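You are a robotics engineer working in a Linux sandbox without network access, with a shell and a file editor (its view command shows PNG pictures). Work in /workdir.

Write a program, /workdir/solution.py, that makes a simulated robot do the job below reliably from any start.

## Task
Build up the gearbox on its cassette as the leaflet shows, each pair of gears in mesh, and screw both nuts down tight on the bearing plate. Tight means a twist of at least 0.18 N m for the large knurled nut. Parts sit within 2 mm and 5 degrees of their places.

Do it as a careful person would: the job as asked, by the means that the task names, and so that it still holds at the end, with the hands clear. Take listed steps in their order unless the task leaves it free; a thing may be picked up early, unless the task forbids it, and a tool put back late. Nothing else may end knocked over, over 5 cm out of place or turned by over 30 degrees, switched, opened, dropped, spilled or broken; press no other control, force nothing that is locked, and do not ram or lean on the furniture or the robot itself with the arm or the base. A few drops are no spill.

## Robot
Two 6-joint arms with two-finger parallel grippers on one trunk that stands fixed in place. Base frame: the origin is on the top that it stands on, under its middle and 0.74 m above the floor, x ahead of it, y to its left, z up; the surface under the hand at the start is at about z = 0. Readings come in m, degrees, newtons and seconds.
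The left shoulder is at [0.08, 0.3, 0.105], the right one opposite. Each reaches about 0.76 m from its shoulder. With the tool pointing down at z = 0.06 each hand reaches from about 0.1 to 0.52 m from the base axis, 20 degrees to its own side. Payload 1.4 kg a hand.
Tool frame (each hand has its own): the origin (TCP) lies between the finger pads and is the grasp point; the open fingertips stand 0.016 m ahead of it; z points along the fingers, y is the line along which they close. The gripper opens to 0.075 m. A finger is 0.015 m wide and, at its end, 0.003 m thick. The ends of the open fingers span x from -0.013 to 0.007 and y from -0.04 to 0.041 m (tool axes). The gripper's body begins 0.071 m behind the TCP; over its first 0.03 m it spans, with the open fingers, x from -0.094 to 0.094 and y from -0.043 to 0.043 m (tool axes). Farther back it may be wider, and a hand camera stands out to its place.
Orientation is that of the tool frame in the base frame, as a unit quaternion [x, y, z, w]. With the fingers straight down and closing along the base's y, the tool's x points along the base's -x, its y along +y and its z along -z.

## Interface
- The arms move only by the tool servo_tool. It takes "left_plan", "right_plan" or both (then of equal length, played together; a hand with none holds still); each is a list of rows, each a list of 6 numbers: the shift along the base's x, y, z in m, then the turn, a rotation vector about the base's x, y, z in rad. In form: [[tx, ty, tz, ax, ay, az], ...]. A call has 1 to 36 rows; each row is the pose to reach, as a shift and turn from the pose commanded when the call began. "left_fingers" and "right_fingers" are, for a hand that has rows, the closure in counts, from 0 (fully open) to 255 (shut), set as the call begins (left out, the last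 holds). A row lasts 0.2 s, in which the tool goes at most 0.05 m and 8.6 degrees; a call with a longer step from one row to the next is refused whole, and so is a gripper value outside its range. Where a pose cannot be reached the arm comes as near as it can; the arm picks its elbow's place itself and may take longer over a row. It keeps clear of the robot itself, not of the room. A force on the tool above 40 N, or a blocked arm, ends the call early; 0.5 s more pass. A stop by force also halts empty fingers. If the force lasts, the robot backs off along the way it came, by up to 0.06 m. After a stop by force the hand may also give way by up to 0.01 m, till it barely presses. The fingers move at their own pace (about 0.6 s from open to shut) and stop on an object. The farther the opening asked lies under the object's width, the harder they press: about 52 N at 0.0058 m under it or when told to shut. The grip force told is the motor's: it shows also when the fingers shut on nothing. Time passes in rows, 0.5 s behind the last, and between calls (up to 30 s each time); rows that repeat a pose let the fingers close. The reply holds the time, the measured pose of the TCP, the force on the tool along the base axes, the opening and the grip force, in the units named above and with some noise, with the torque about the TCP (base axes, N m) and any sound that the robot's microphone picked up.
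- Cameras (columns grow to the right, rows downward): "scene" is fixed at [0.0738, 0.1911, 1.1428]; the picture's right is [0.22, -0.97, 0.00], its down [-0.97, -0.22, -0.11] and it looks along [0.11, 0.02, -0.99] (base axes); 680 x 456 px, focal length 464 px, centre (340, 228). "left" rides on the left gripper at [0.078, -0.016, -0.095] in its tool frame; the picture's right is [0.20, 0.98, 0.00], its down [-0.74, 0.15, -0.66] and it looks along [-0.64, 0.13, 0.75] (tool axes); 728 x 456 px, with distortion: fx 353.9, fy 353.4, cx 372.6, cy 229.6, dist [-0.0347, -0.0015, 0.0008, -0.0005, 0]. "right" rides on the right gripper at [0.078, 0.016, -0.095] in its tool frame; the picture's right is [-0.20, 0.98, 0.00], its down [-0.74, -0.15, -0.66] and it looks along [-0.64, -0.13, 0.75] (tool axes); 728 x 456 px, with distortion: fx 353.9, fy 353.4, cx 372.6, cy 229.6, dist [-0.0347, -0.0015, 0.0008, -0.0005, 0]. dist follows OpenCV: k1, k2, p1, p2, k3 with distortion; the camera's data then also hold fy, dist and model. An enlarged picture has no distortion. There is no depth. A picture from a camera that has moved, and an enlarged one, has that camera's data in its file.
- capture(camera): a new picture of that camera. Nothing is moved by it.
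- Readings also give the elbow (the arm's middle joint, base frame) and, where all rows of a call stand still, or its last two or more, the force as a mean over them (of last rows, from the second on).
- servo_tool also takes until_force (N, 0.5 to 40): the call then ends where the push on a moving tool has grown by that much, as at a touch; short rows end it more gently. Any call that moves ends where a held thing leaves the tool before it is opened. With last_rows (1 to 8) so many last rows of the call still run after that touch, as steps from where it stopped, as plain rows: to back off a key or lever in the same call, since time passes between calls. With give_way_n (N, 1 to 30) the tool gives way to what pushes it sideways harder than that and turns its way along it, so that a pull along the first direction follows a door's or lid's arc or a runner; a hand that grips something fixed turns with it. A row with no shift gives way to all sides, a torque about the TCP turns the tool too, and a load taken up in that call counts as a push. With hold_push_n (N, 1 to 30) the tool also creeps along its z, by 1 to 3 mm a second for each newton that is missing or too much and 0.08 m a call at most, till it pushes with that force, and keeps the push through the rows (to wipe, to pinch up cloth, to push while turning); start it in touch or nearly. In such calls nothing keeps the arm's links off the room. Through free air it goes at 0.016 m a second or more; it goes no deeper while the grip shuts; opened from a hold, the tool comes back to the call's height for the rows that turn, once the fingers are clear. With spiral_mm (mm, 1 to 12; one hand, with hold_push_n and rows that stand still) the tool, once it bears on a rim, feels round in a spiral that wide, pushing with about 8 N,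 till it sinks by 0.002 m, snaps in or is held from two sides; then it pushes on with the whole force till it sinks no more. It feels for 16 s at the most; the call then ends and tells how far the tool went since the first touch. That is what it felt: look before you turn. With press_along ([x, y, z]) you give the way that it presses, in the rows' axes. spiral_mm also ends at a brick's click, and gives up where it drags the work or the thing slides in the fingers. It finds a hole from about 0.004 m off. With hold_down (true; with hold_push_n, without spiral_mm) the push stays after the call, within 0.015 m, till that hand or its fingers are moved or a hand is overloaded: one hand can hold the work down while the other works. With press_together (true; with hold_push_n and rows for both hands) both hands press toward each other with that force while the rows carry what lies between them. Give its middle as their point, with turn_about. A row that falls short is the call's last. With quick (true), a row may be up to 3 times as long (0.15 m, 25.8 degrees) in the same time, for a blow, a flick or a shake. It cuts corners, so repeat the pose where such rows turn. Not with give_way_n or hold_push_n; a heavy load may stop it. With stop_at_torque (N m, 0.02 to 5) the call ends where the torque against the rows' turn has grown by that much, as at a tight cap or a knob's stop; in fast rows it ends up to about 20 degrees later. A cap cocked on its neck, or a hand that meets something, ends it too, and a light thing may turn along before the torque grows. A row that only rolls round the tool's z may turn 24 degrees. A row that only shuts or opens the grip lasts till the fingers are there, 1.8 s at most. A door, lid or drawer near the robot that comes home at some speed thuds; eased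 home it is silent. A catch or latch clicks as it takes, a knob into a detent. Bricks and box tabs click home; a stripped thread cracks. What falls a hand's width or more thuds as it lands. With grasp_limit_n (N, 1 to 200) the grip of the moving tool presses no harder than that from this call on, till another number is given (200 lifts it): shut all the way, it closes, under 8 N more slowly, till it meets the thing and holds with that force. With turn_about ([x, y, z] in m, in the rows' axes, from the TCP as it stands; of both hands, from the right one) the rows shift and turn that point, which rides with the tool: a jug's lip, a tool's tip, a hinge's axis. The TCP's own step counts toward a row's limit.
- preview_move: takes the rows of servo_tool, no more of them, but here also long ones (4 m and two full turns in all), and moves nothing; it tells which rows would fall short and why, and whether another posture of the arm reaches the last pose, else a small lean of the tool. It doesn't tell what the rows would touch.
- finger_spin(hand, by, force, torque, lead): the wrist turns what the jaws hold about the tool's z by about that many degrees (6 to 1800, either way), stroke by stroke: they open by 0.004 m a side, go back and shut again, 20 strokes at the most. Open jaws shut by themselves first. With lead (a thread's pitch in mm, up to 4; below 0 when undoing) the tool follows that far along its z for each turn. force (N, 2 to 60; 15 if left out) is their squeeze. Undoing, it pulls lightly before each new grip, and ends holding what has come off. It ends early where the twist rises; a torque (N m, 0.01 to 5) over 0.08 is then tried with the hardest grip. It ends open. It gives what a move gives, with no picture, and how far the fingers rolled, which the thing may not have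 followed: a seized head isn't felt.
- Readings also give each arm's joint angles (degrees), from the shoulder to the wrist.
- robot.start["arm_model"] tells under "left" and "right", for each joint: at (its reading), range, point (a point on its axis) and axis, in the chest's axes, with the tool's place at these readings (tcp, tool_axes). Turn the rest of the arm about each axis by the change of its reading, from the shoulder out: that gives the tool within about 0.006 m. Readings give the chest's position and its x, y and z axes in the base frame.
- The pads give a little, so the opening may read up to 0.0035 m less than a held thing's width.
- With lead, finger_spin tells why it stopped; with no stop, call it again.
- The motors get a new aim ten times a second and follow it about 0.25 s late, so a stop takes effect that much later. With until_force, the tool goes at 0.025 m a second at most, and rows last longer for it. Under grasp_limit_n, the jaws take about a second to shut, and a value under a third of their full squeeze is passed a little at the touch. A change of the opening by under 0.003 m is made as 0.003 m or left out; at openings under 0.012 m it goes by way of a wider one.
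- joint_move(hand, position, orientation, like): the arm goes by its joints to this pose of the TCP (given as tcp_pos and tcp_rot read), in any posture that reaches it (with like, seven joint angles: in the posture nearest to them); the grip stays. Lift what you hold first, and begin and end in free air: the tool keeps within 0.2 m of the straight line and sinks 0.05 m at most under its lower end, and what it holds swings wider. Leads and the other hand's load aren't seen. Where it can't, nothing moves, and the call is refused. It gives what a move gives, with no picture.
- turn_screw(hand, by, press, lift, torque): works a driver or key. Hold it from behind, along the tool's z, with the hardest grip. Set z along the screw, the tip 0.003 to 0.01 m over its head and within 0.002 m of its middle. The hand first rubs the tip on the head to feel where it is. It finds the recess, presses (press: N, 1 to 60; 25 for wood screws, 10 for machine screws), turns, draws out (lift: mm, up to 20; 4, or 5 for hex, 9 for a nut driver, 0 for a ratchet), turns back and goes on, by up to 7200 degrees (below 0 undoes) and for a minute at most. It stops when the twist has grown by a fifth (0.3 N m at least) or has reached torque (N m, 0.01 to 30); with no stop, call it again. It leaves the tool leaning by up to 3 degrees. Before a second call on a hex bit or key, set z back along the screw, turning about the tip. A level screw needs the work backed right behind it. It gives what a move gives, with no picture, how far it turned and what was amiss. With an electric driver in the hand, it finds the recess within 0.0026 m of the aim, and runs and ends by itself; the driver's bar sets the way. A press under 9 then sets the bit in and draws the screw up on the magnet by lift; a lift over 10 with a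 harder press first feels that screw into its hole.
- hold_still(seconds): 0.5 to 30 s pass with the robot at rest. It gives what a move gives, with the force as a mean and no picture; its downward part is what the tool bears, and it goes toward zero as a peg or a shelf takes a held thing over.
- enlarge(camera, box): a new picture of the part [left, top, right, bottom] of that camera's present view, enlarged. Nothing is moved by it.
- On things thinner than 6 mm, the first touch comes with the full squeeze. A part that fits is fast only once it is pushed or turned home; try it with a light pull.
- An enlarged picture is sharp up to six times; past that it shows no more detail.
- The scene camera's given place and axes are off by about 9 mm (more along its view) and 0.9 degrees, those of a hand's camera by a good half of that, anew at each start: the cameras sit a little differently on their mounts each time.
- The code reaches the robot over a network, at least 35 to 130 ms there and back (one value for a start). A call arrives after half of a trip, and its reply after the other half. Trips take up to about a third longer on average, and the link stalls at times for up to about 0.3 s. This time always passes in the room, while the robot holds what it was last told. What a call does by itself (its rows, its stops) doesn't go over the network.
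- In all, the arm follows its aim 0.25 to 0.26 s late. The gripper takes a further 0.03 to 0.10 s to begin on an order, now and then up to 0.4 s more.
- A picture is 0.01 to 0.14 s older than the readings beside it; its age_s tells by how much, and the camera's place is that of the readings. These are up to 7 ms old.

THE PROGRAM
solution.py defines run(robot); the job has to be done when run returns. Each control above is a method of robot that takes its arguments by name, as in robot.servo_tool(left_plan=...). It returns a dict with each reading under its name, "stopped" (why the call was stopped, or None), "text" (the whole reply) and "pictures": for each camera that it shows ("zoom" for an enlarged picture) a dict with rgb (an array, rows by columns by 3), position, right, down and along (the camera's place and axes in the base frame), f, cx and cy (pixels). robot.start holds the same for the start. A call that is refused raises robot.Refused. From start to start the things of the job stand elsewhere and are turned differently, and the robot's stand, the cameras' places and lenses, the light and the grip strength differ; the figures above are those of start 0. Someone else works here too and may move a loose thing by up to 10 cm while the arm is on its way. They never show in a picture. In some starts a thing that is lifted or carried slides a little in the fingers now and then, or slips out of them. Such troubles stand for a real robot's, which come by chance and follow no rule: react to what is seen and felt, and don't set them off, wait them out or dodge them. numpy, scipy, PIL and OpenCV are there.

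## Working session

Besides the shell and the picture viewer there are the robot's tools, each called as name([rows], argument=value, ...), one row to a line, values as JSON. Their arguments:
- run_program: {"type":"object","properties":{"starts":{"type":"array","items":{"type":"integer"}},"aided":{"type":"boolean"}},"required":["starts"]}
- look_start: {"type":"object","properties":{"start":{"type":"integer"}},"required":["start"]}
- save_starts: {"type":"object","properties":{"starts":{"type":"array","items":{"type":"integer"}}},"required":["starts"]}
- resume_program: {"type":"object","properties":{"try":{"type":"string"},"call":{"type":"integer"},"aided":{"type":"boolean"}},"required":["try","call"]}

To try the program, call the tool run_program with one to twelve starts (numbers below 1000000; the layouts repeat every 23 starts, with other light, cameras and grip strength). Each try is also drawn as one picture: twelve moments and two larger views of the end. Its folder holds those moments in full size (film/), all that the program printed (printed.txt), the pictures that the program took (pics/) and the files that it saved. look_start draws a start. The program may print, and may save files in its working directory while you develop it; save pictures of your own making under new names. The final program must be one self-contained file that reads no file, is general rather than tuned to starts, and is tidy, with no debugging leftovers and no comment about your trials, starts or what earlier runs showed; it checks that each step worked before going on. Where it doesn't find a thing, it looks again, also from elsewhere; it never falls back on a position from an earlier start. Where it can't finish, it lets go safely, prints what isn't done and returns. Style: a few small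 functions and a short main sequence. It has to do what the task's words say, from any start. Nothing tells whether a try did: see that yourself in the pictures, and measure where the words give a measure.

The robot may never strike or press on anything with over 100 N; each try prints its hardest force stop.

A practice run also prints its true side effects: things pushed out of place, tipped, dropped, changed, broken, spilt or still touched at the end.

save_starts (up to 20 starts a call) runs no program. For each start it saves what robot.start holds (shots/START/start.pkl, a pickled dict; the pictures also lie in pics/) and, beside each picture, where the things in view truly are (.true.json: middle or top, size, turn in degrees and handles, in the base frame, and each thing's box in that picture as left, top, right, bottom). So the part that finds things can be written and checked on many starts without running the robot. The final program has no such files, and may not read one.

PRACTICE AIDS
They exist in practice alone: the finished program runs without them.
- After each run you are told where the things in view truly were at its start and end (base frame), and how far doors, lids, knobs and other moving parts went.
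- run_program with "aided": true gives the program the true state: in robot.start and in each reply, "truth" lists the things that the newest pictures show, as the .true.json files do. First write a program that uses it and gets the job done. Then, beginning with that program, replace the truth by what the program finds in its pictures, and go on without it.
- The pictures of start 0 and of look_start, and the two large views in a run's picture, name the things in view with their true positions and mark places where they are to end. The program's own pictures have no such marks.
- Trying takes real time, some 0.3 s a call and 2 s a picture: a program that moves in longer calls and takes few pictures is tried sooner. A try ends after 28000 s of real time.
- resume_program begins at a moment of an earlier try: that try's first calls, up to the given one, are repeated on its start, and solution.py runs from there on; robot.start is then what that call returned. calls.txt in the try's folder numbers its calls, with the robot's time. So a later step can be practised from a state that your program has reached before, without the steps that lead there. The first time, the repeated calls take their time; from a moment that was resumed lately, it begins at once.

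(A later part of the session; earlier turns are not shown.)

View /workdir/view/n1.png

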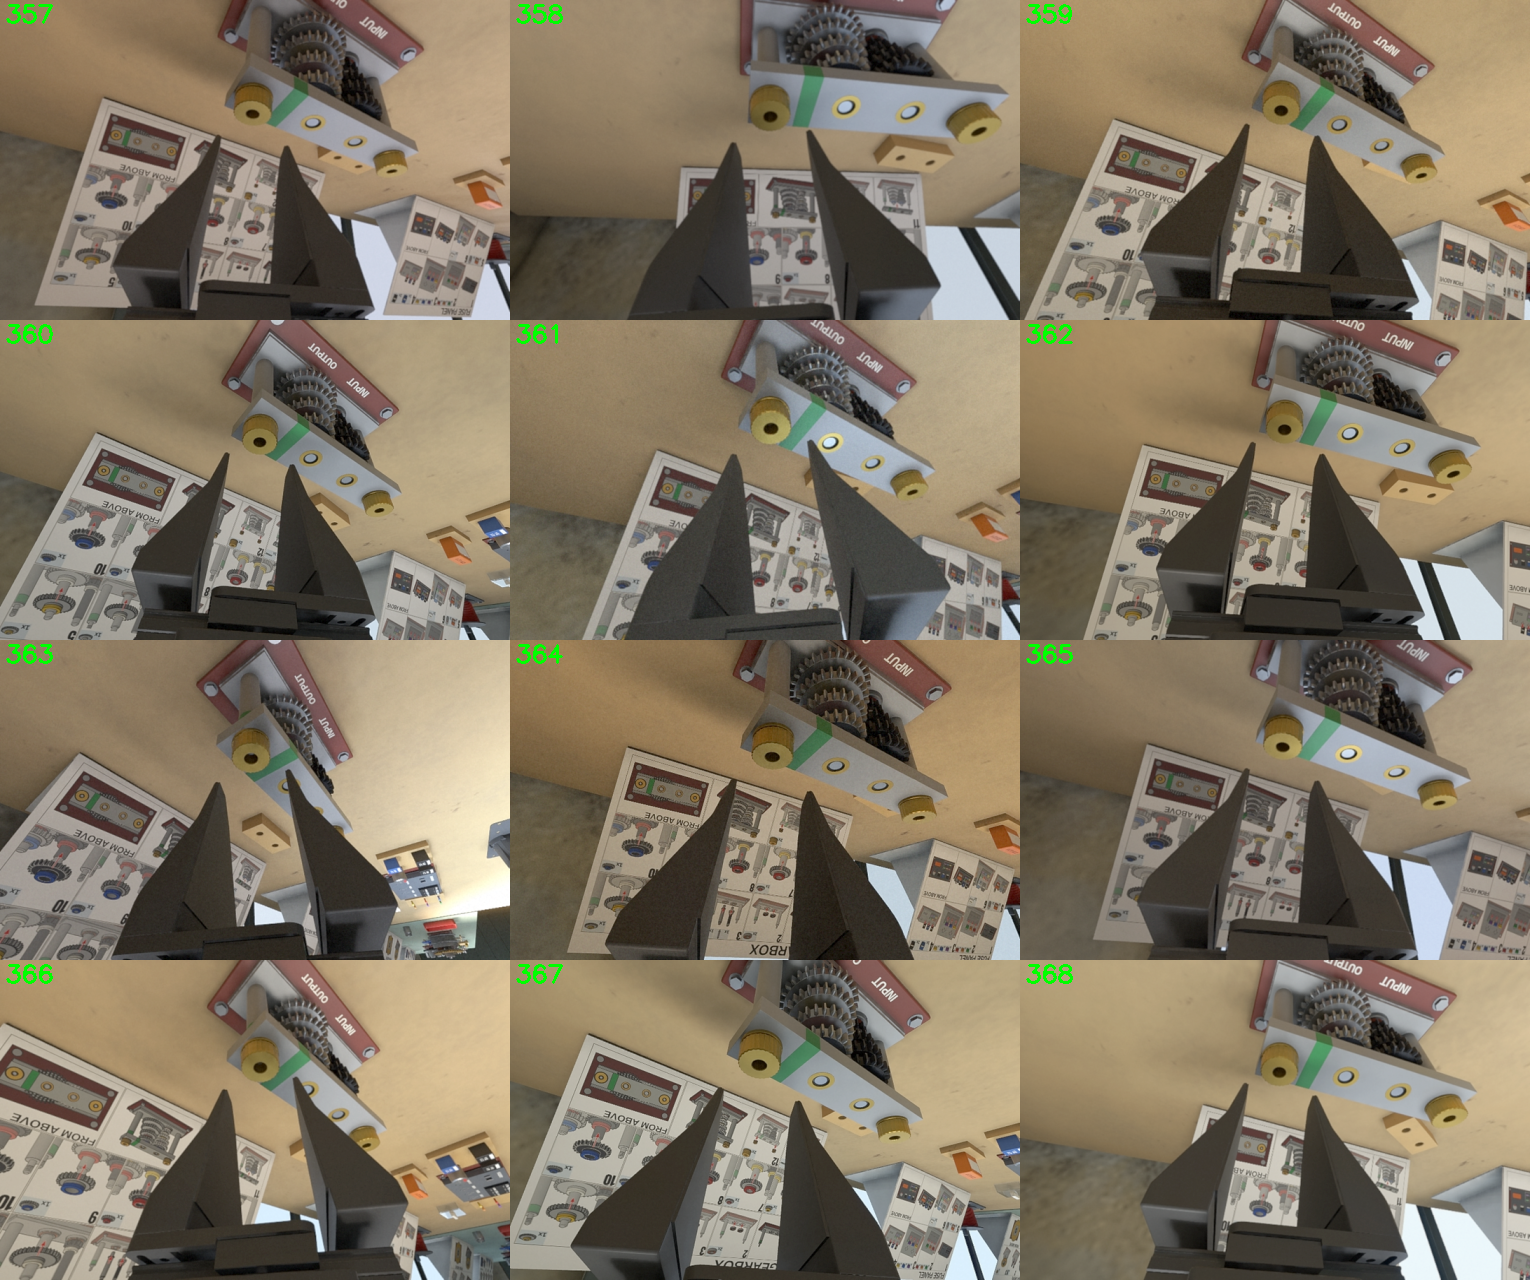

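View /workdir/runs/059_start358/film.png

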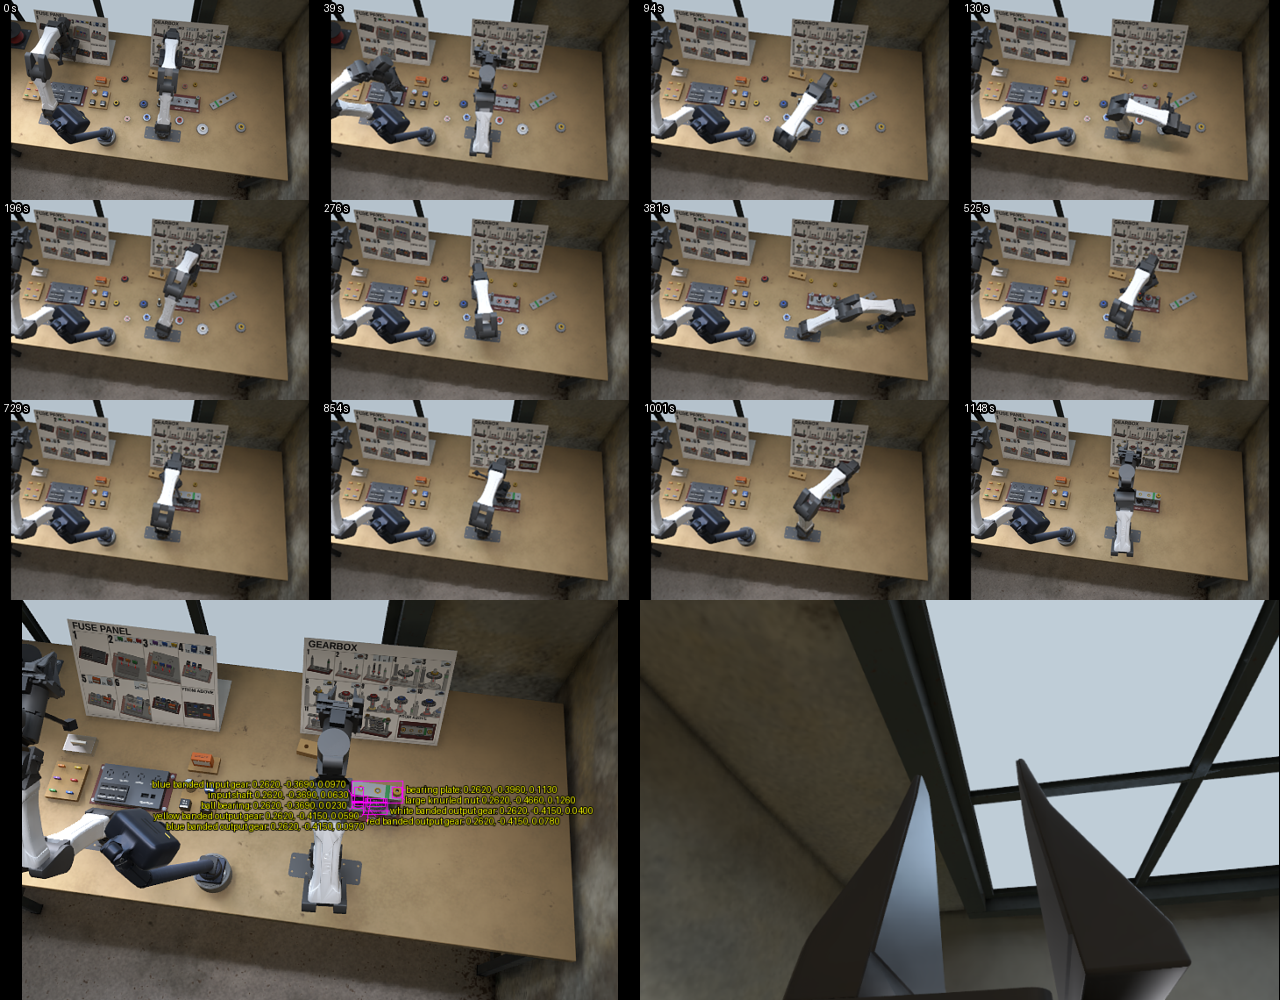

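run_program(starts=[346,347,348,349,350,351,352,353,354,355,356])

```text
start 346: the program ran to its end; ended at 1136 s after 790 calls; force stops 0; side effects: none; picture: runs/060_start346/film.png
truly, at the start (base frame, m): ball bearing middle [0.206, 0.491, 0.005], turned 54.0 degrees; ball bearing middle [0.448, 0.165, 0.005], turned 146.0 degrees; input shaft middle [0.187, 0.169, 0.054], turned 173.0 degrees; output shaft middle [0.47, 0.235, 0.059], turned -64.0 degrees; white banded output gear middle [0.388, -0.021, 0.01], turned 2.0 degrees; yellow banded output gear middle [0.167, -0.05, 0.01], turned -19.0 degrees; yellow banded input gear middle [0.464, 0.419, 0.01], turned 86.0 degrees; red banded output gear middle [0.274, -0.05, 0.01], turned 77.0 degrees; blue banded output gear middle [0.473, 0.093, 0.01], turned 132.0 degrees; blue banded input gear middle [0.314, 0.371, 0.01], turned -155.0 degrees; bearing plate middle [0.473, -0.041, 0.006], turned -93.0 degrees; large knurled nut middle [0.246, 0.183, 0.008], turned 148.0 degrees; large knurled nut middle [0.376, 0.244, 0.008], turned -26.0 degrees; shaft block middle [0.458, 0.259, 0.012], turned -64.0 degrees; gearbox leaflet middle [0.629, 0.215, 0.133], turned -92.0 degrees; blue relay middle [0.294, 0.608, 0.022], turned -90.0 degrees
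truly, at the end (base frame, m): ball bearing middle [0.312, 0.181, 0.023], turned 118.0 degrees; output shaft middle [0.312, 0.135, 0.063], turned -90.0 degrees; white banded output gear middle [0.312, 0.135, 0.04], turned -46.0 degrees; yellow banded output gear middle [0.312, 0.135, 0.059], turned 56.0 degrees; yellow banded input gear middle [0.312, 0.181, 0.059], turned -1.0 degrees; red banded output gear middle [0.312, 0.135, 0.078], turned 106.0 degrees; blue banded output gear middle [0.312, 0.135, 0.097], turned 126.0 degrees; blue banded input gear middle [0.312, 0.181, 0.097], turned 153.0 degrees; bearing plate middle [0.312, 0.154, 0.113], turned -90.0 degrees; large knurled nut middle [0.312, 0.224, 0.126], turned -147.0 degrees; large knurled nut middle [0.312, 0.084, 0.126], turned -125.0 degrees
white output gear: the part is not where it was; trying again
red input gear: the part has slid in the fingers; trying again
nut: the wrist feels a twist of 0.50 N m
nut: the wrist feels a twist of 0.38 N m
All parts are in their places, and both nuts are tight.

start 347: the program ran to its end; ended at 1139 s after 656 calls; force stops 0; side effects: none; picture: runs/060_start347/film.png
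truly, at the start (base frame, m): ball bearing middle [0.385, 0.36, 0.005], turned -29.0 degrees; ball bearing middle [0.162, 0.304, 0.005], turned 119.0 degrees; input shaft middle [0.16, 0.173, 0.054], turned 27.0 degrees; output shaft middle [0.466, 0.355, 0.059], turned -104.0 degrees; white banded output gear middle [0.408, 0.05, 0.01], turned 97.0 degrees; yellow banded output gear middle [0.135, -0.028, 0.01], turned 159.0 degrees; yellow banded input gear middle [0.374, 0.504, 0.01], turned -33.0 degrees; red banded output gear middle [0.289, -0.037, 0.01], turned 92.0 degrees; red banded input gear middle [0.263, 0.463, 0.01], turned 5.0 degrees; blue banded output gear middle [0.243, -0.149, 0.01], turned 78.0 degrees; blue banded input gear middle [0.412, 0.165, 0.01], turned -131.0 degrees; bearing plate middle [0.482, -0.135, 0.006], turned -83.0 degrees; large knurled nut middle [0.312, 0.349, 0.008], turned -25.0 degrees; shaft block middle [0.473, 0.381, 0.012], turned -104.0 degrees; gearbox leaflet middle [0.635, 0.056, 0.133], turned -89.0 degrees; blue relay middle [0.294, 0.608, 0.022], turned -90.0 degrees
truly, at the end (base frame, m): ball bearing middle [0.312, 0.135, 0.023], turned -63.0 degrees; output shaft middle [0.312, 0.135, 0.063], turned -144.0 degrees; white banded output gear middle [0.312, 0.135, 0.04], turned 24.0 degrees; yellow banded output gear middle [0.312, 0.135, 0.059], turned -156.0 degrees; yellow banded input gear middle [0.312, 0.181, 0.059], turned -148.0 degrees; red banded output gear middle [0.312, 0.135, 0.078], turned 120.0 degrees; blue banded output gear middle [0.312, 0.135, 0.097], turned 104.0 degrees; blue banded input gear middle [0.312, 0.181, 0.097], turned -95.0 degrees; bearing plate middle [0.312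, 0.154, 0.113], turned -90.0 degrees; large knurled nut middle [0.312, 0.084, 0.126], turned -142.0 degrees
nut: the wrist feels a twist of 0.46 N m
nut: the wrist feels a twist of 0.08 N m
nut: the wrist feels a twist of 0.38 N m
All parts are in their places, and both nuts are tight.

start 348: the program ran to its end; ended at 1248 s after 706 calls; force stops 0; side effects: none; picture: runs/060_start348/film.png
truly, at the start (base frame, m): ball bearing middle [0.185, 0.378, 0.005], turned 142.0 degrees; ball bearing middle [0.472, 0.438, 0.005], turned -14.0 degrees; input shaft middle [0.272, 0.169, 0.062], turned -64.0 degrees; output shaft middle [0.366, 0.311, 0.059], turned -115.0 degrees; yellow banded output gear middle [0.169, -0.057, 0.01], turned -53.0 degrees; yellow banded input gear middle [0.416, 0.093, 0.01], turned -124.0 degrees; red banded output gear middle [0.393, -0.211, 0.01], turned -113.0 degrees; red banded input gear middle [0.284, 0.312, 0.01], turned -75.0 degrees; blue banded input gear middle [0.334, 0.499, 0.01], turned -97.0 degrees; bearing plate middle [0.54, -0.148, 0.006], turned -172.0 degrees; large knurled nut middle [0.397, 0.484, 0.008], turned -161.0 degrees; large knurled nut middle [0.457, 0.021, 0.008], turned 143.0 degrees; shaft block middle [0.378, 0.336, 0.012], turned -115.0 degrees; gearbox leaflet middle [0.614, 0.232, 0.133], turned -90.0 degrees; blue relay middle [0.294, 0.608, 0.022], turned -90.0 degrees; ignition module middle [0.377, 0.648, 0.031], turned -90.0 degrees
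truly, at the end (base frame, m): ball bearing middle [0.312, 0.181, 0.023], turned 42.0 degrees; input shaft middle [0.312, 0.181, 0.063], turned -66.0 degrees; output shaft middle [0.312, 0.135, 0.063], turned -148.0 degrees; white banded output gear middle [0.312, 0.135, 0.04], turned -144.0 degrees; yellow banded output gear middle [0.312, 0.135, 0.059], turned 33.0 degrees; yellow banded input gear middle [0.312, 0.181, 0.059], turned -132.0 degrees; red banded output gear middle [0.312, 0.135, 0.078], turned -69.0 degrees; red banded input gear middle [0.312, 0.181, 0.078], turned -133.0 degrees; blue banded output gear middle [0.312, 0.135, 0.097], turned -152.0 degrees; blue banded input gear middle [0.312, 0.181, 0.097], turned -160.0 degrees; bearing plate middle [0.312, 0.154, 0.113], turned -90.0 degrees; large knurled nut middle [0.312, 0.084, 0.126], turned 53.0 degrees; large knurled nut middle [0.312, 0.224, 0.126], turned 103.0 degrees
nut: the wrist feels a twist of 0.45 N m
nut: the wrist feels a twist of 0.46 N m
All parts are in their places, and both nuts are tight.

start 349: the program ran to its end; ended at 1230 s after 853 calls; force stops 0; side effects: none; picture: runs/060_start349/film.png
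truly, at the start (base frame, m): ball bearing middle [0.358, 0.217, 0.005], turned -7.0 degrees; ball bearing middle [0.414, 0.233, 0.005], turned -93.0 degrees; input shaft middle [0.233, 0.351, 0.012], turned -91.0 degrees; output shaft middle [0.337, 0.28, 0.059], turned -90.0 degrees; white banded output gear middle [0.414, -0.022, 0.01], turned -77.0 degrees; yellow banded output gear middle [0.125, -0.181, 0.01], turned 135.0 degrees; yellow banded input gear middle [0.109, 0.176, 0.01], turned 94.0 degrees; red banded output gear middle [0.34, -0.222, 0.01], turned 9.0 degrees; red banded input gear middle [0.223, 0.457, 0.01], turned 66.0 degrees; blue banded output gear middle [0.395, -0.129, 0.01], turned 140.0 degrees; blue banded input gear middle [0.12, 0.021, 0.01], turned -51.0 degrees; bearing plate middle [0.227, -0.23, 0.006], turned -95.0 degrees; large knurled nut middle [0.445, 0.141, 0.008], turned 56.0 degrees; large knurled nut middle [0.416, 0.31, 0.008], turned -167.0 degrees; shaft block middle [0.337, 0.307, 0.012], turned -90.0 degrees; gearbox leaflet middle [0.581, 0.108, 0.133], turned -90.0 degrees
truly, at the end (base frame, m): ball bearing middle [0.262, 0.085, 0.023], turned 51.0 degrees; ball bearing middle [0.262, 0.131, 0.023], turned -124.0 degrees; input shaft middle [0.262, 0.131, 0.063], turned 88.0 degrees; output shaft middle [0.262, 0.085, 0.063], turned -125.0 degrees; white banded output gear middle [0.262, 0.085, 0.04], turned -106.0 degrees; yellow banded output gear middle [0.262, 0.085, 0.059], turned -170.0 degrees; red banded output gear middle [0.262, 0.085, 0.078], turned 66.0 degrees; blue banded output gear middle [0.262, 0.085, 0.097], turned 150.0 degrees; blue banded input gear middle [0.262, 0.131, 0.097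], turned -19.0 degrees; bearing plate middle [0.262, 0.103, 0.113], turned -90.0 degrees; large knurled nut middle [0.262, 0.174, 0.126], turned 21.0 degrees; large knurled nut middle [0.262, 0.034, 0.126], turned 60.0 degrees
nut: the wrist feels a twist of 0.41 N m
nut: the wrist feels a twist of 0.42 N m
All parts are in their places, and both nuts are tight.

start 350: the program ran to its end; ended at 1344 s after 823 calls; force stops 0; side effects: none; picture: runs/060_start350/film.png
truly, at the start (base frame, m): ball bearing middle [0.202, -0.034, 0.005], turned 170.0 degrees; ball bearing middle [0.422, 0.361, 0.005], turned -72.0 degrees; input shaft middle [0.178, 0.178, 0.054], turned -29.0 degrees; output shaft middle [0.413, 0.149, 0.059], turned -72.0 degrees; white banded output gear middle [0.131, 0.087, 0.01], turned -113.0 degrees; yellow banded output gear middle [0.302, -0.087, 0.01], turned -105.0 degrees; yellow banded input gear middle [0.438, 0.46, 0.01], turned 110.0 degrees; red banded output gear middle [0.399, -0.199, 0.01], turned 15.0 degrees; red banded input gear middle [0.363, 0.277, 0.01], turned -77.0 degrees; blue banded output gear middle [0.198, -0.207, 0.01], turned -169.0 degrees; blue banded input gear middle [0.259, 0.317, 0.01], turned -72.0 degrees; bearing plate middle [0.453, -0.058, 0.006], turned 95.0 degrees; large knurled nut middle [0.144, 0.247, 0.008], turned -109.0 degrees; large knurled nut middle [0.428, 0.074, 0.008], turned -43.0 degrees; shaft block middle [0.405, 0.175, 0.012], turned -72.0 degrees; gearbox leaflet middle [0.602, 0.199, 0.133], turned -89.0 degrees
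truly, at the end (base frame, m): ball bearing middle [0.312, 0.085, 0.023], turned -48.0 degrees; output shaft middle [0.312, 0.085, 0.063], turned -113.0 degrees; white banded output gear middle [0.312, 0.084, 0.04], turned -119.0 degrees; yellow banded output gear middle [0.312, 0.085, 0.059], turned -114.0 degrees; yellow banded input gear middle [0.312, 0.131, 0.059], turned 15.0 degrees; red banded output gear middle [0.312, 0.085, 0.078], turned 66.0 degrees; red banded input gear middle [0.312, 0.131, 0.078], turned -138.0 degrees; blue banded output gear middle [0.312, 0.085, 0.097], turned -138.0 degrees; blue banded input gear middle [0.312, 0.131, 0.097], turned -113.0 degrees; bearing plate middle [0.312, 0.104, 0.113], turned -90.0 degrees; large knurled nut middle [0.312, 0.174, 0.126], turned 146.0 degrees; large knurled nut middle [0.312, 0.034, 0.126], turned -79.0 degrees
output shaft: no grasp was found; trying again
nut: the wrist feels a twist of 0.36 N m
nut: the wrist feels a twist of 0.48 N m
All parts are in their places, and both nuts are tight.

start 351: the program ran to its end; ended at 4865 s after 2615 calls; force stops 0; side effects: none; picture: runs/060_start351/film.png
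truly, at the start (base frame, m): ball bearing middle [0.161, 0.115, 0.005], turned 173.0 degrees; ball bearing middle [0.225, 0.117, 0.005], turned 55.0 degrees; input shaft middle [0.416, 0.185, 0.054], turned 23.0 degrees; output shaft middle [0.445, 0.35, 0.059], turned -115.0 degrees; white banded output gear middle [0.399, -0.04, 0.01], turned 26.0 degrees; yellow banded output gear middle [0.215, -0.076, 0.01], turned -88.0 degrees; yellow banded input gear middle [0.209, 0.392, 0.01], turned -112.0 degrees; red banded output gear middle [0.137, -0.02, 0.01], turned -9.0 degrees; red banded input gear middle [0.131, 0.187, 0.01], turned 60.0 degrees; blue banded output gear middle [0.347, -0.145, 0.01], turned 127.0 degrees; blue banded input gear middle [0.283, 0.312, 0.01], turned -115.0 degrees; bearing plate middle [0.479, 0.208, 0.006], turned 89.0 degrees; large knurled nut middle [0.364, 0.316, 0.008], turned 74.0 degrees; large knurled nut middle [0.382, 0.459, 0.008], turned -177.0 degrees; shaft block middle [0.456, 0.375, 0.012], turned -115.0 degrees; gearbox leaflet middle [0.628, 0.124, 0.133], turned -89.0 degrees
truly, at the end (base frame, m): ball bearing middle [0.312, 0.181, 0.023], turned -174.0 degrees; input shaft middle [0.312, 0.181, 0.063], turned 14.0 degrees; output shaft middle [0.312, 0.135, 0.063], turned -151.0 degrees; white banded output gear middle [0.312, 0.135, 0.04], turned -1.0 degrees; yellow banded output gear middle [0.312, 0.135, 0.059], turned -52.0 degrees; red banded output gear middle [0.312, 0.135, 0.078], turned 53.0 degrees; red banded input gear middle [0.312, 0.181, 0.078], turned 50.0 degrees; blue banded output gear middle [0.312, 0.135, 0.097], turned 155.0 degrees; blue banded input gear middle [0.312,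 0.181, 0.097], turned -143.0 degrees; bearing plate middle [0.479, 0.208, 0.006], turned 89.0 degrees; large knurled nut middle [0.364, 0.316, 0.008], turned 74.0 degrees; large knurled nut middle [0.382, 0.459, 0.008], turned -177.0 degrees
yellow output gear: the part is not where it was; trying again
red output gear: the part is not where it was; trying again
plate: the part was not found; trying again
plate: the part was not found; trying again
plate: the part was not found; trying again
plate: the part was not found; trying again
plate: the part was not found; trying again
plate: the part was not found; trying again
plate: the part is not where it was; trying again
plate: the part is not where it was; trying again
plate: the part was not found; trying again
plate: the part was not found; trying again
Stopped at plate: too many tries. Not done: plate, nut, nut.

start 352: the program ran to its end; ended at 1225 s after 870 calls; force stops 0; side effects: none; picture: runs/060_start352/film.png
truly, at the start (base frame, m): ball bearing middle [0.213, 0.077, 0.005], turned -178.0 degrees; ball bearing middle [0.187, 0.273, 0.005], turned -10.0 degrees; input shaft middle [0.269, 0.276, 0.054], turned -60.0 degrees; output shaft middle [0.419, 0.247, 0.059], turned -123.0 degrees; white banded output gear middle [0.193, 0.166, 0.01], turned 27.0 degrees; yellow banded output gear middle [0.335, -0.134, 0.01], turned -174.0 degrees; yellow banded input gear middle [0.406, 0.164, 0.01], turned 168.0 degrees; red banded output gear middle [0.421, -0.025, 0.01], turned -127.0 degrees; red banded input gear middle [0.456, 0.461, 0.01], turned 146.0 degrees; bearing plate middle [0.214, -0.015, 0.006], turned 171.0 degrees; large knurled nut middle [0.436, 0.091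, 0.008], turned -129.0 degrees; large knurled nut middle [0.469, -0.136, 0.008], turned 156.0 degrees; shaft block middle [0.434, 0.27, 0.012], turned -123.0 degrees; gearbox leaflet middle [0.631, 0.108, 0.133], turned -90.0 degrees; ignition module middle [0.377, 0.598, 0.031], turned -90.0 degrees; black relay middle [0.234, 0.558, 0.022], turned -90.0 degrees
truly, at the end (base frame, m): ball bearing middle [0.312, 0.131, 0.023], turned -158.0 degrees; input shaft middle [0.312, 0.131, 0.063], turned -97.0 degrees; output shaft middle [0.312, 0.085, 0.063], turned -154.0 degrees; white banded output gear middle [0.312, 0.085, 0.04], turned -33.0 degrees; yellow banded output gear middle [0.312, 0.085, 0.059], turned 178.0 degrees; yellow banded input gear middle [0.312, 0.131, 0.059], turned 131.0 degrees; red banded output gear middle [0.312, 0.084, 0.078], turned -148.0 degrees; red banded input gear middle [0.312, 0.131, 0.078], turned 82.0 degrees; blue banded output gear middle [0.312, 0.085, 0.097], turned -151.0 degrees; blue banded input gear middle [0.312, 0.131, 0.097], turned -57.0 degrees; bearing plate middle [0.312, 0.104, 0.113], turned -90.0 degrees; large knurled nut middle [0.312, 0.174, 0.126], turned -143.0 degrees; large knurled nut middle [0.312, 0.034, 0.126], turned 73.0 degrees
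red output gear: the part is not in the fingers; trying again
red input gear: the part is not where it was; trying again
blue output gear: the left arm was stopped on its way (stopped in row 11 (left hand): the held thing left the tool; the commanded pose is now the measured one); trying again
nut: the wrist feels a twist of 0.49 N m
nut: the wrist feels a twist of 0.05 N m
nut: the wrist feels a twist of 0.49 N m
All parts are in their places, and both nuts are tight.

start 353: the program ran to its end; ended at 1112 s after 640 calls; force stops 0; side effects: none; picture: runs/060_start353/film.png
truly, at the start (base frame, m): ball bearing middle [0.195, 0.2, 0.005], turned 139.0 degrees; ball bearing middle [0.384, 0.527, 0.005], turned 33.0 degrees; input shaft middle [0.332, 0.409, 0.054], turned 55.0 degrees; output shaft middle [0.466, 0.304, 0.059], turned -102.0 degrees; white banded output gear middle [0.245, -0.082, 0.01], turned 10.0 degrees; yellow banded output gear middle [0.431, 0.104, 0.01], turned 175.0 degrees; yellow banded input gear middle [0.356, 0.321, 0.01], turned 16.0 degrees; red banded output gear middle [0.34, -0.168, 0.01], turned -128.0 degrees; red banded input gear middle [0.3, 0.468, 0.01], turned 180.0 degrees; blue banded output gear middle [0.261, 0.326, 0.01], turned 45.0 degrees; blue banded input gear middle [0.502, 0.438, 0.01], turned -5.0 degrees; bearing plate middle [0.385, -0.031, 0.006], turned -156.0 degrees; large knurled nut middle [0.495, 0.223, 0.008], turned 107.0 degrees; large knurled nut middle [0.448, 0.18, 0.008], turned -165.0 degrees; black relay middle [0.234, 0.608, 0.022], turned -90.0 degrees; black relay middle [0.234, 0.668, 0.022], turned -90.0 degrees
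truly, at the end (base frame, m): ball bearing middle [0.312, 0.181, 0.023], turned 118.0 degrees; input shaft middle [0.312, 0.181, 0.063], turned 20.0 degrees; output shaft middle [0.312, 0.135, 0.063], turned -134.0 degrees; white banded output gear middle [0.312, 0.135, 0.04], turned -3.0 degrees; yellow banded output gear middle [0.312, 0.135, 0.059], turned -133.0 degrees; red banded output gear middle [0.312, 0.135, 0.078], turned -70.0 degrees; red banded input gear middle [0.312, 0.181, 0.078], turned 109.0 degrees; blue banded output gear middle [0.312, 0.135, 0.097], turned 9.0 degrees; blue banded input gear middle [0.312, 0.181, 0.097], turned -53.0 degrees; bearing plate middle [0.312, 0.154, 0.113], turned -90.0 degrees; large knurled nut middle [0.312, 0.224, 0.126], turned 65.0 degrees; large knurled nut middle [0.312, 0.084, 0.126], turned 143.0 degrees
nut: the wrist feels a twist of 0.38 N m
nut: the wrist feels a twist of 0.42 N m
All parts are in their places, and both nuts are tight.

start 354: the program ran to its end; ended at 1613 s after 1615 calls; force stops 0; side effects: none; picture: runs/060_start354/film.png
truly, at the start (base frame, m): ball bearing middle [0.423, 0.238, 0.005], turned -162.0 degrees; ball bearing middle [0.159, 0.091, 0.005], turned 40.0 degrees; input shaft middle [0.496, 0.363, 0.054], turned 89.0 degrees; output shaft middle [0.485, 0.242, 0.059], turned -92.0 degrees; yellow banded output gear middle [0.162, -0.04, 0.01], turned -128.0 degrees; yellow banded input gear middle [0.141, 0.422, 0.01], turned -130.0 degrees; red banded output gear middle [0.344, -0.11, 0.01], turned -3.0 degrees; red banded input gear middle [0.303, 0.381, 0.01], turned -177.0 degrees; blue banded output gear middle [0.483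, -0.175, 0.01], turned 145.0 degrees; blue banded input gear middle [0.382, 0.465, 0.01], turned -93.0 degrees; bearing plate middle [0.469, -0.006, 0.006], turned -90.0 degrees; large knurled nut middle [0.231, 0.188, 0.008], turned -123.0 degrees; shaft block middle [0.486, 0.269, 0.012], turned -92.0 degrees; gearbox leaflet middle [0.629, 0.148, 0.133], turned -88.0 degrees; blue relay middle [0.294, 0.608, 0.022], turned -90.0 degrees; black relay middle [0.234, 0.608, 0.022], turned -90.0 degrees
truly, at the end (base frame, m): ball bearing middle [0.312, 0.135, 0.023], turned -20.0 degrees; ball bearing middle [0.312, 0.181, 0.023], turned 56.0 degrees; input shaft middle [0.312, 0.181, 0.063], turned 57.0 degrees; output shaft middle [0.312, 0.135, 0.063], turned -114.0 degrees; white banded output gear middle [0.312, 0.135, 0.04], turned 114.0 degrees; yellow banded output gear middle [0.312, 0.135, 0.059], turned -87.0 degrees; yellow banded input gear middle [0.312, 0.181, 0.059], turned 53.0 degrees; red banded output gear middle [0.312, 0.135, 0.078], turned 17.0 degrees; red banded input gear middle [0.312, 0.181, 0.078], turned 126.0 degrees; blue banded output gear middle [0.312, 0.135, 0.097], turned 154.0 degrees; blue banded input gear middle [0.312, 0.181, 0.097], turned -141.0 degrees; bearing plate middle [0.312, 0.154, 0.113], turned -90.0 degrees; large knurled nut middle [0.312, 0.224, 0.126], turned -138.0 degrees; large knurled nut middle [0.312, 0.084, 0.126], turned -131.0 degrees
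blue output gear: the part is not where it was; trying again
blue output gear: the part is not where it was; trying again
blue output gear: the part is not where it was; trying again
blue output gear: the part is not where it was; trying again
blue output gear: the part is not where it was; trying again
blue output gear: no free way for the right arm; trying again
nut: the wrist feels a twist of 0.44 N m
nut: the wrist feels a twist of 0.38 N m
All parts are in their places, and both nuts are tight.

start 355: the program ran to its end; ended at 1163 s after 668 calls; force stops 0; side effects: none; picture: runs/060_start355/film.png
truly, at the start (base frame, m): ball bearing middle [0.237, 0.318, 0.005], turned -14.0 degrees; ball bearing middle [0.428, 0.493, 0.005], turned 95.0 degrees; input shaft middle [0.416, 0.259, 0.054], turned 50.0 degrees; output shaft middle [0.437, 0.325, 0.059], turned -93.0 degrees; white banded output gear middle [0.17, 0.201, 0.01], turned 124.0 degrees; yellow banded output gear middle [0.316, -0.046, 0.01], turned -6.0 degrees; yellow banded input gear middle [0.394, 0.135, 0.01], turned 174.0 degrees; red banded output gear middle [0.381, -0.193, 0.01], turned -8.0 degrees; red banded input gear middle [0.207, 0.419, 0.01], turned -29.0 degrees; blue banded output gear middle [0.103, 0.088, 0.01], turned -50.0 degrees; blue banded input gear middle [0.312, 0.453, 0.01], turned 25.0 degrees; bearing plate middle [0.47, 0.0, 0.006], turned -76.0 degrees; large knurled nut middle [0.362, 0.334, 0.008], turned -41.0 degrees; large knurled nut middle [0.474, 0.128, 0.008], turned -15.0 degrees; black relay middle [0.234, 0.668, 0.022], turned -90.0 degrees; black relay middle [0.234, 0.608, 0.022], turned -90.0 degrees
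truly, at the end (base frame, m): ball bearing middle [0.312, 0.181, 0.023], turned -54.0 degrees; input shaft middle [0.312, 0.181, 0.063], turned 26.0 degrees; output shaft middle [0.312, 0.135, 0.063], turned -118.0 degrees; white banded output gear middle [0.312, 0.135, 0.04], turned 60.0 degrees; yellow banded output gear middle [0.312, 0.135, 0.059], turned -10.0 degrees; red banded output gear middle [0.312, 0.135, 0.078], turned 56.0 degrees; red banded input gear middle [0.312, 0.181, 0.078], turned -110.0 degrees; blue banded output gear middle [0.312, 0.135, 0.097], turned -1.0 degrees; blue banded input gear middle [0.312, 0.181, 0.097], turned -30.0 degrees; bearing plate middle [0.312, 0.154, 0.113], turned -90.0 degrees; large knurled nut middle [0.312, 0.224, 0.126], turned -151.0 degrees; large knurled nut middle [0.312, 0.084, 0.126], turned -79.0 degrees
nut: the wrist feels a twist of 0.46 N m
nut: the wrist feels a twist of 0.07 N m
nut: the wrist feels a twist of 0.40 N m
All parts are in their places, and both nuts are tight.

start 356: the program ran to its end; ended at 1178 s after 714 calls; force stops 0; side effects: none; picture: runs/060_start356/film.png
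truly, at the start (base frame, m): ball bearing middle [0.17, 0.019, 0.005], turned -136.0 degrees; ball bearing middle [0.364, 0.436, 0.005], turned -158.0 degrees; input shaft middle [0.479, 0.423, 0.054], turned -99.0 degrees; output shaft middle [0.386, 0.296, 0.059], turned -102.0 degrees; white banded output gear middle [0.31, -0.002, 0.01], turned 86.0 degrees; yellow banded output gear middle [0.307, -0.191, 0.01], turned -165.0 degrees; yellow banded input gear middle [0.164, 0.253, 0.01], turned -31.0 degrees; red banded output gear middle [0.428, 0.142, 0.01], turned -84.0 degrees; red banded input gear middle [0.436, 0.552, 0.01], turned -53.0 degrees; blue banded input gear middle [0.18, 0.339, 0.01], turned 117.0 degrees; bearing plate middle [0.415, -0.053, 0.006], turned -111.0 degrees; large knurled nut middle [0.118, 0.454, 0.008], turned -91.0 degrees; large knurled nut middle [0.411, 0.225, 0.008], turned -109.0 degrees; shaft block middle [0.391, 0.323, 0.012], turned -102.0 degrees; gearbox leaflet middle [0.601, 0.178, 0.133], turned -89.0 degrees; blue relay middle [0.294, 0.608, 0.022], turned -90.0 degrees
truly, at the end (base frame, m): ball bearing middle [0.312, 0.181, 0.023], turned -112.0 degrees; ball bearing middle [0.312, 0.135, 0.023], turned -153.0 degrees; input shaft middle [0.312, 0.181, 0.063], turned -151.0 degrees; output shaft middle [0.312, 0.135, 0.063], turned -130.0 degrees; white banded output gear middle [0.312, 0.135, 0.04], turned 64.0 degrees; yellow banded output gear middle [0.312, 0.135, 0.059], turned -93.0 degrees; yellow banded input gear middle [0.312, 0.181, 0.059], turned -169.0 degrees; red banded output gear middle [0.312, 0.135, 0.078], turned -64.0 degrees; red banded input gear middle [0.312, 0.181, 0.078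], turned -137.0 degrees; blue banded output gear middle [0.312, 0.135, 0.097], turned 7.0 degrees; blue banded input gear middle [0.312, 0.181, 0.097], turned -98.0 degrees; bearing plate middle [0.312, 0.154, 0.113], turned -90.0 degrees; large knurled nut middle [0.312, 0.084, 0.126], turned 61.0 degrees; large knurled nut middle [0.312, 0.224, 0.126], turned -135.0 degrees
red input gear: the part is not where it was; trying again
nut: the wrist feels a twist of 0.52 N m
nut: the wrist feels a twist of 0.07 N m
nut: the wrist feels a twist of 0.49 N m
All parts are in their places, and both nuts are tight.
```

```bash
cd /workdir && cmp solution.py runs/060_start356/solution.py && echo same && python3 dev/ends.py 060
```

```text
same
```

View /workdir/view/n1.png

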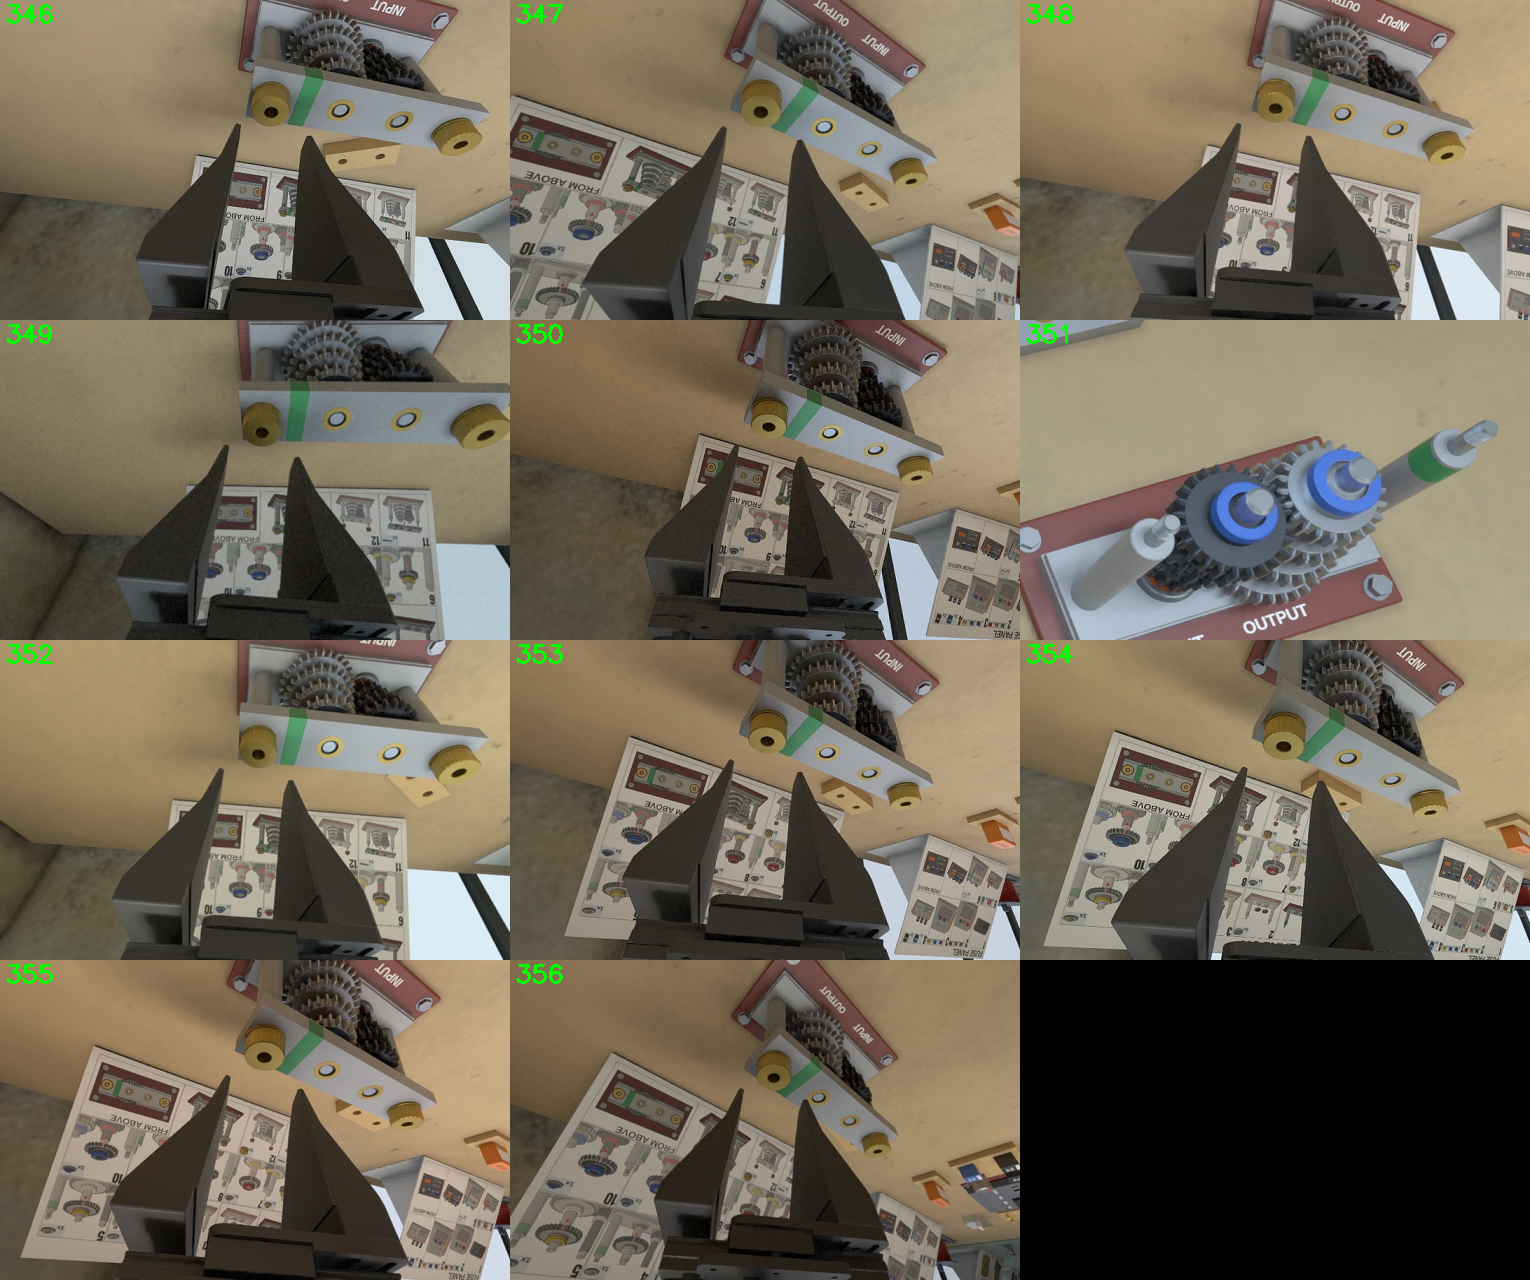

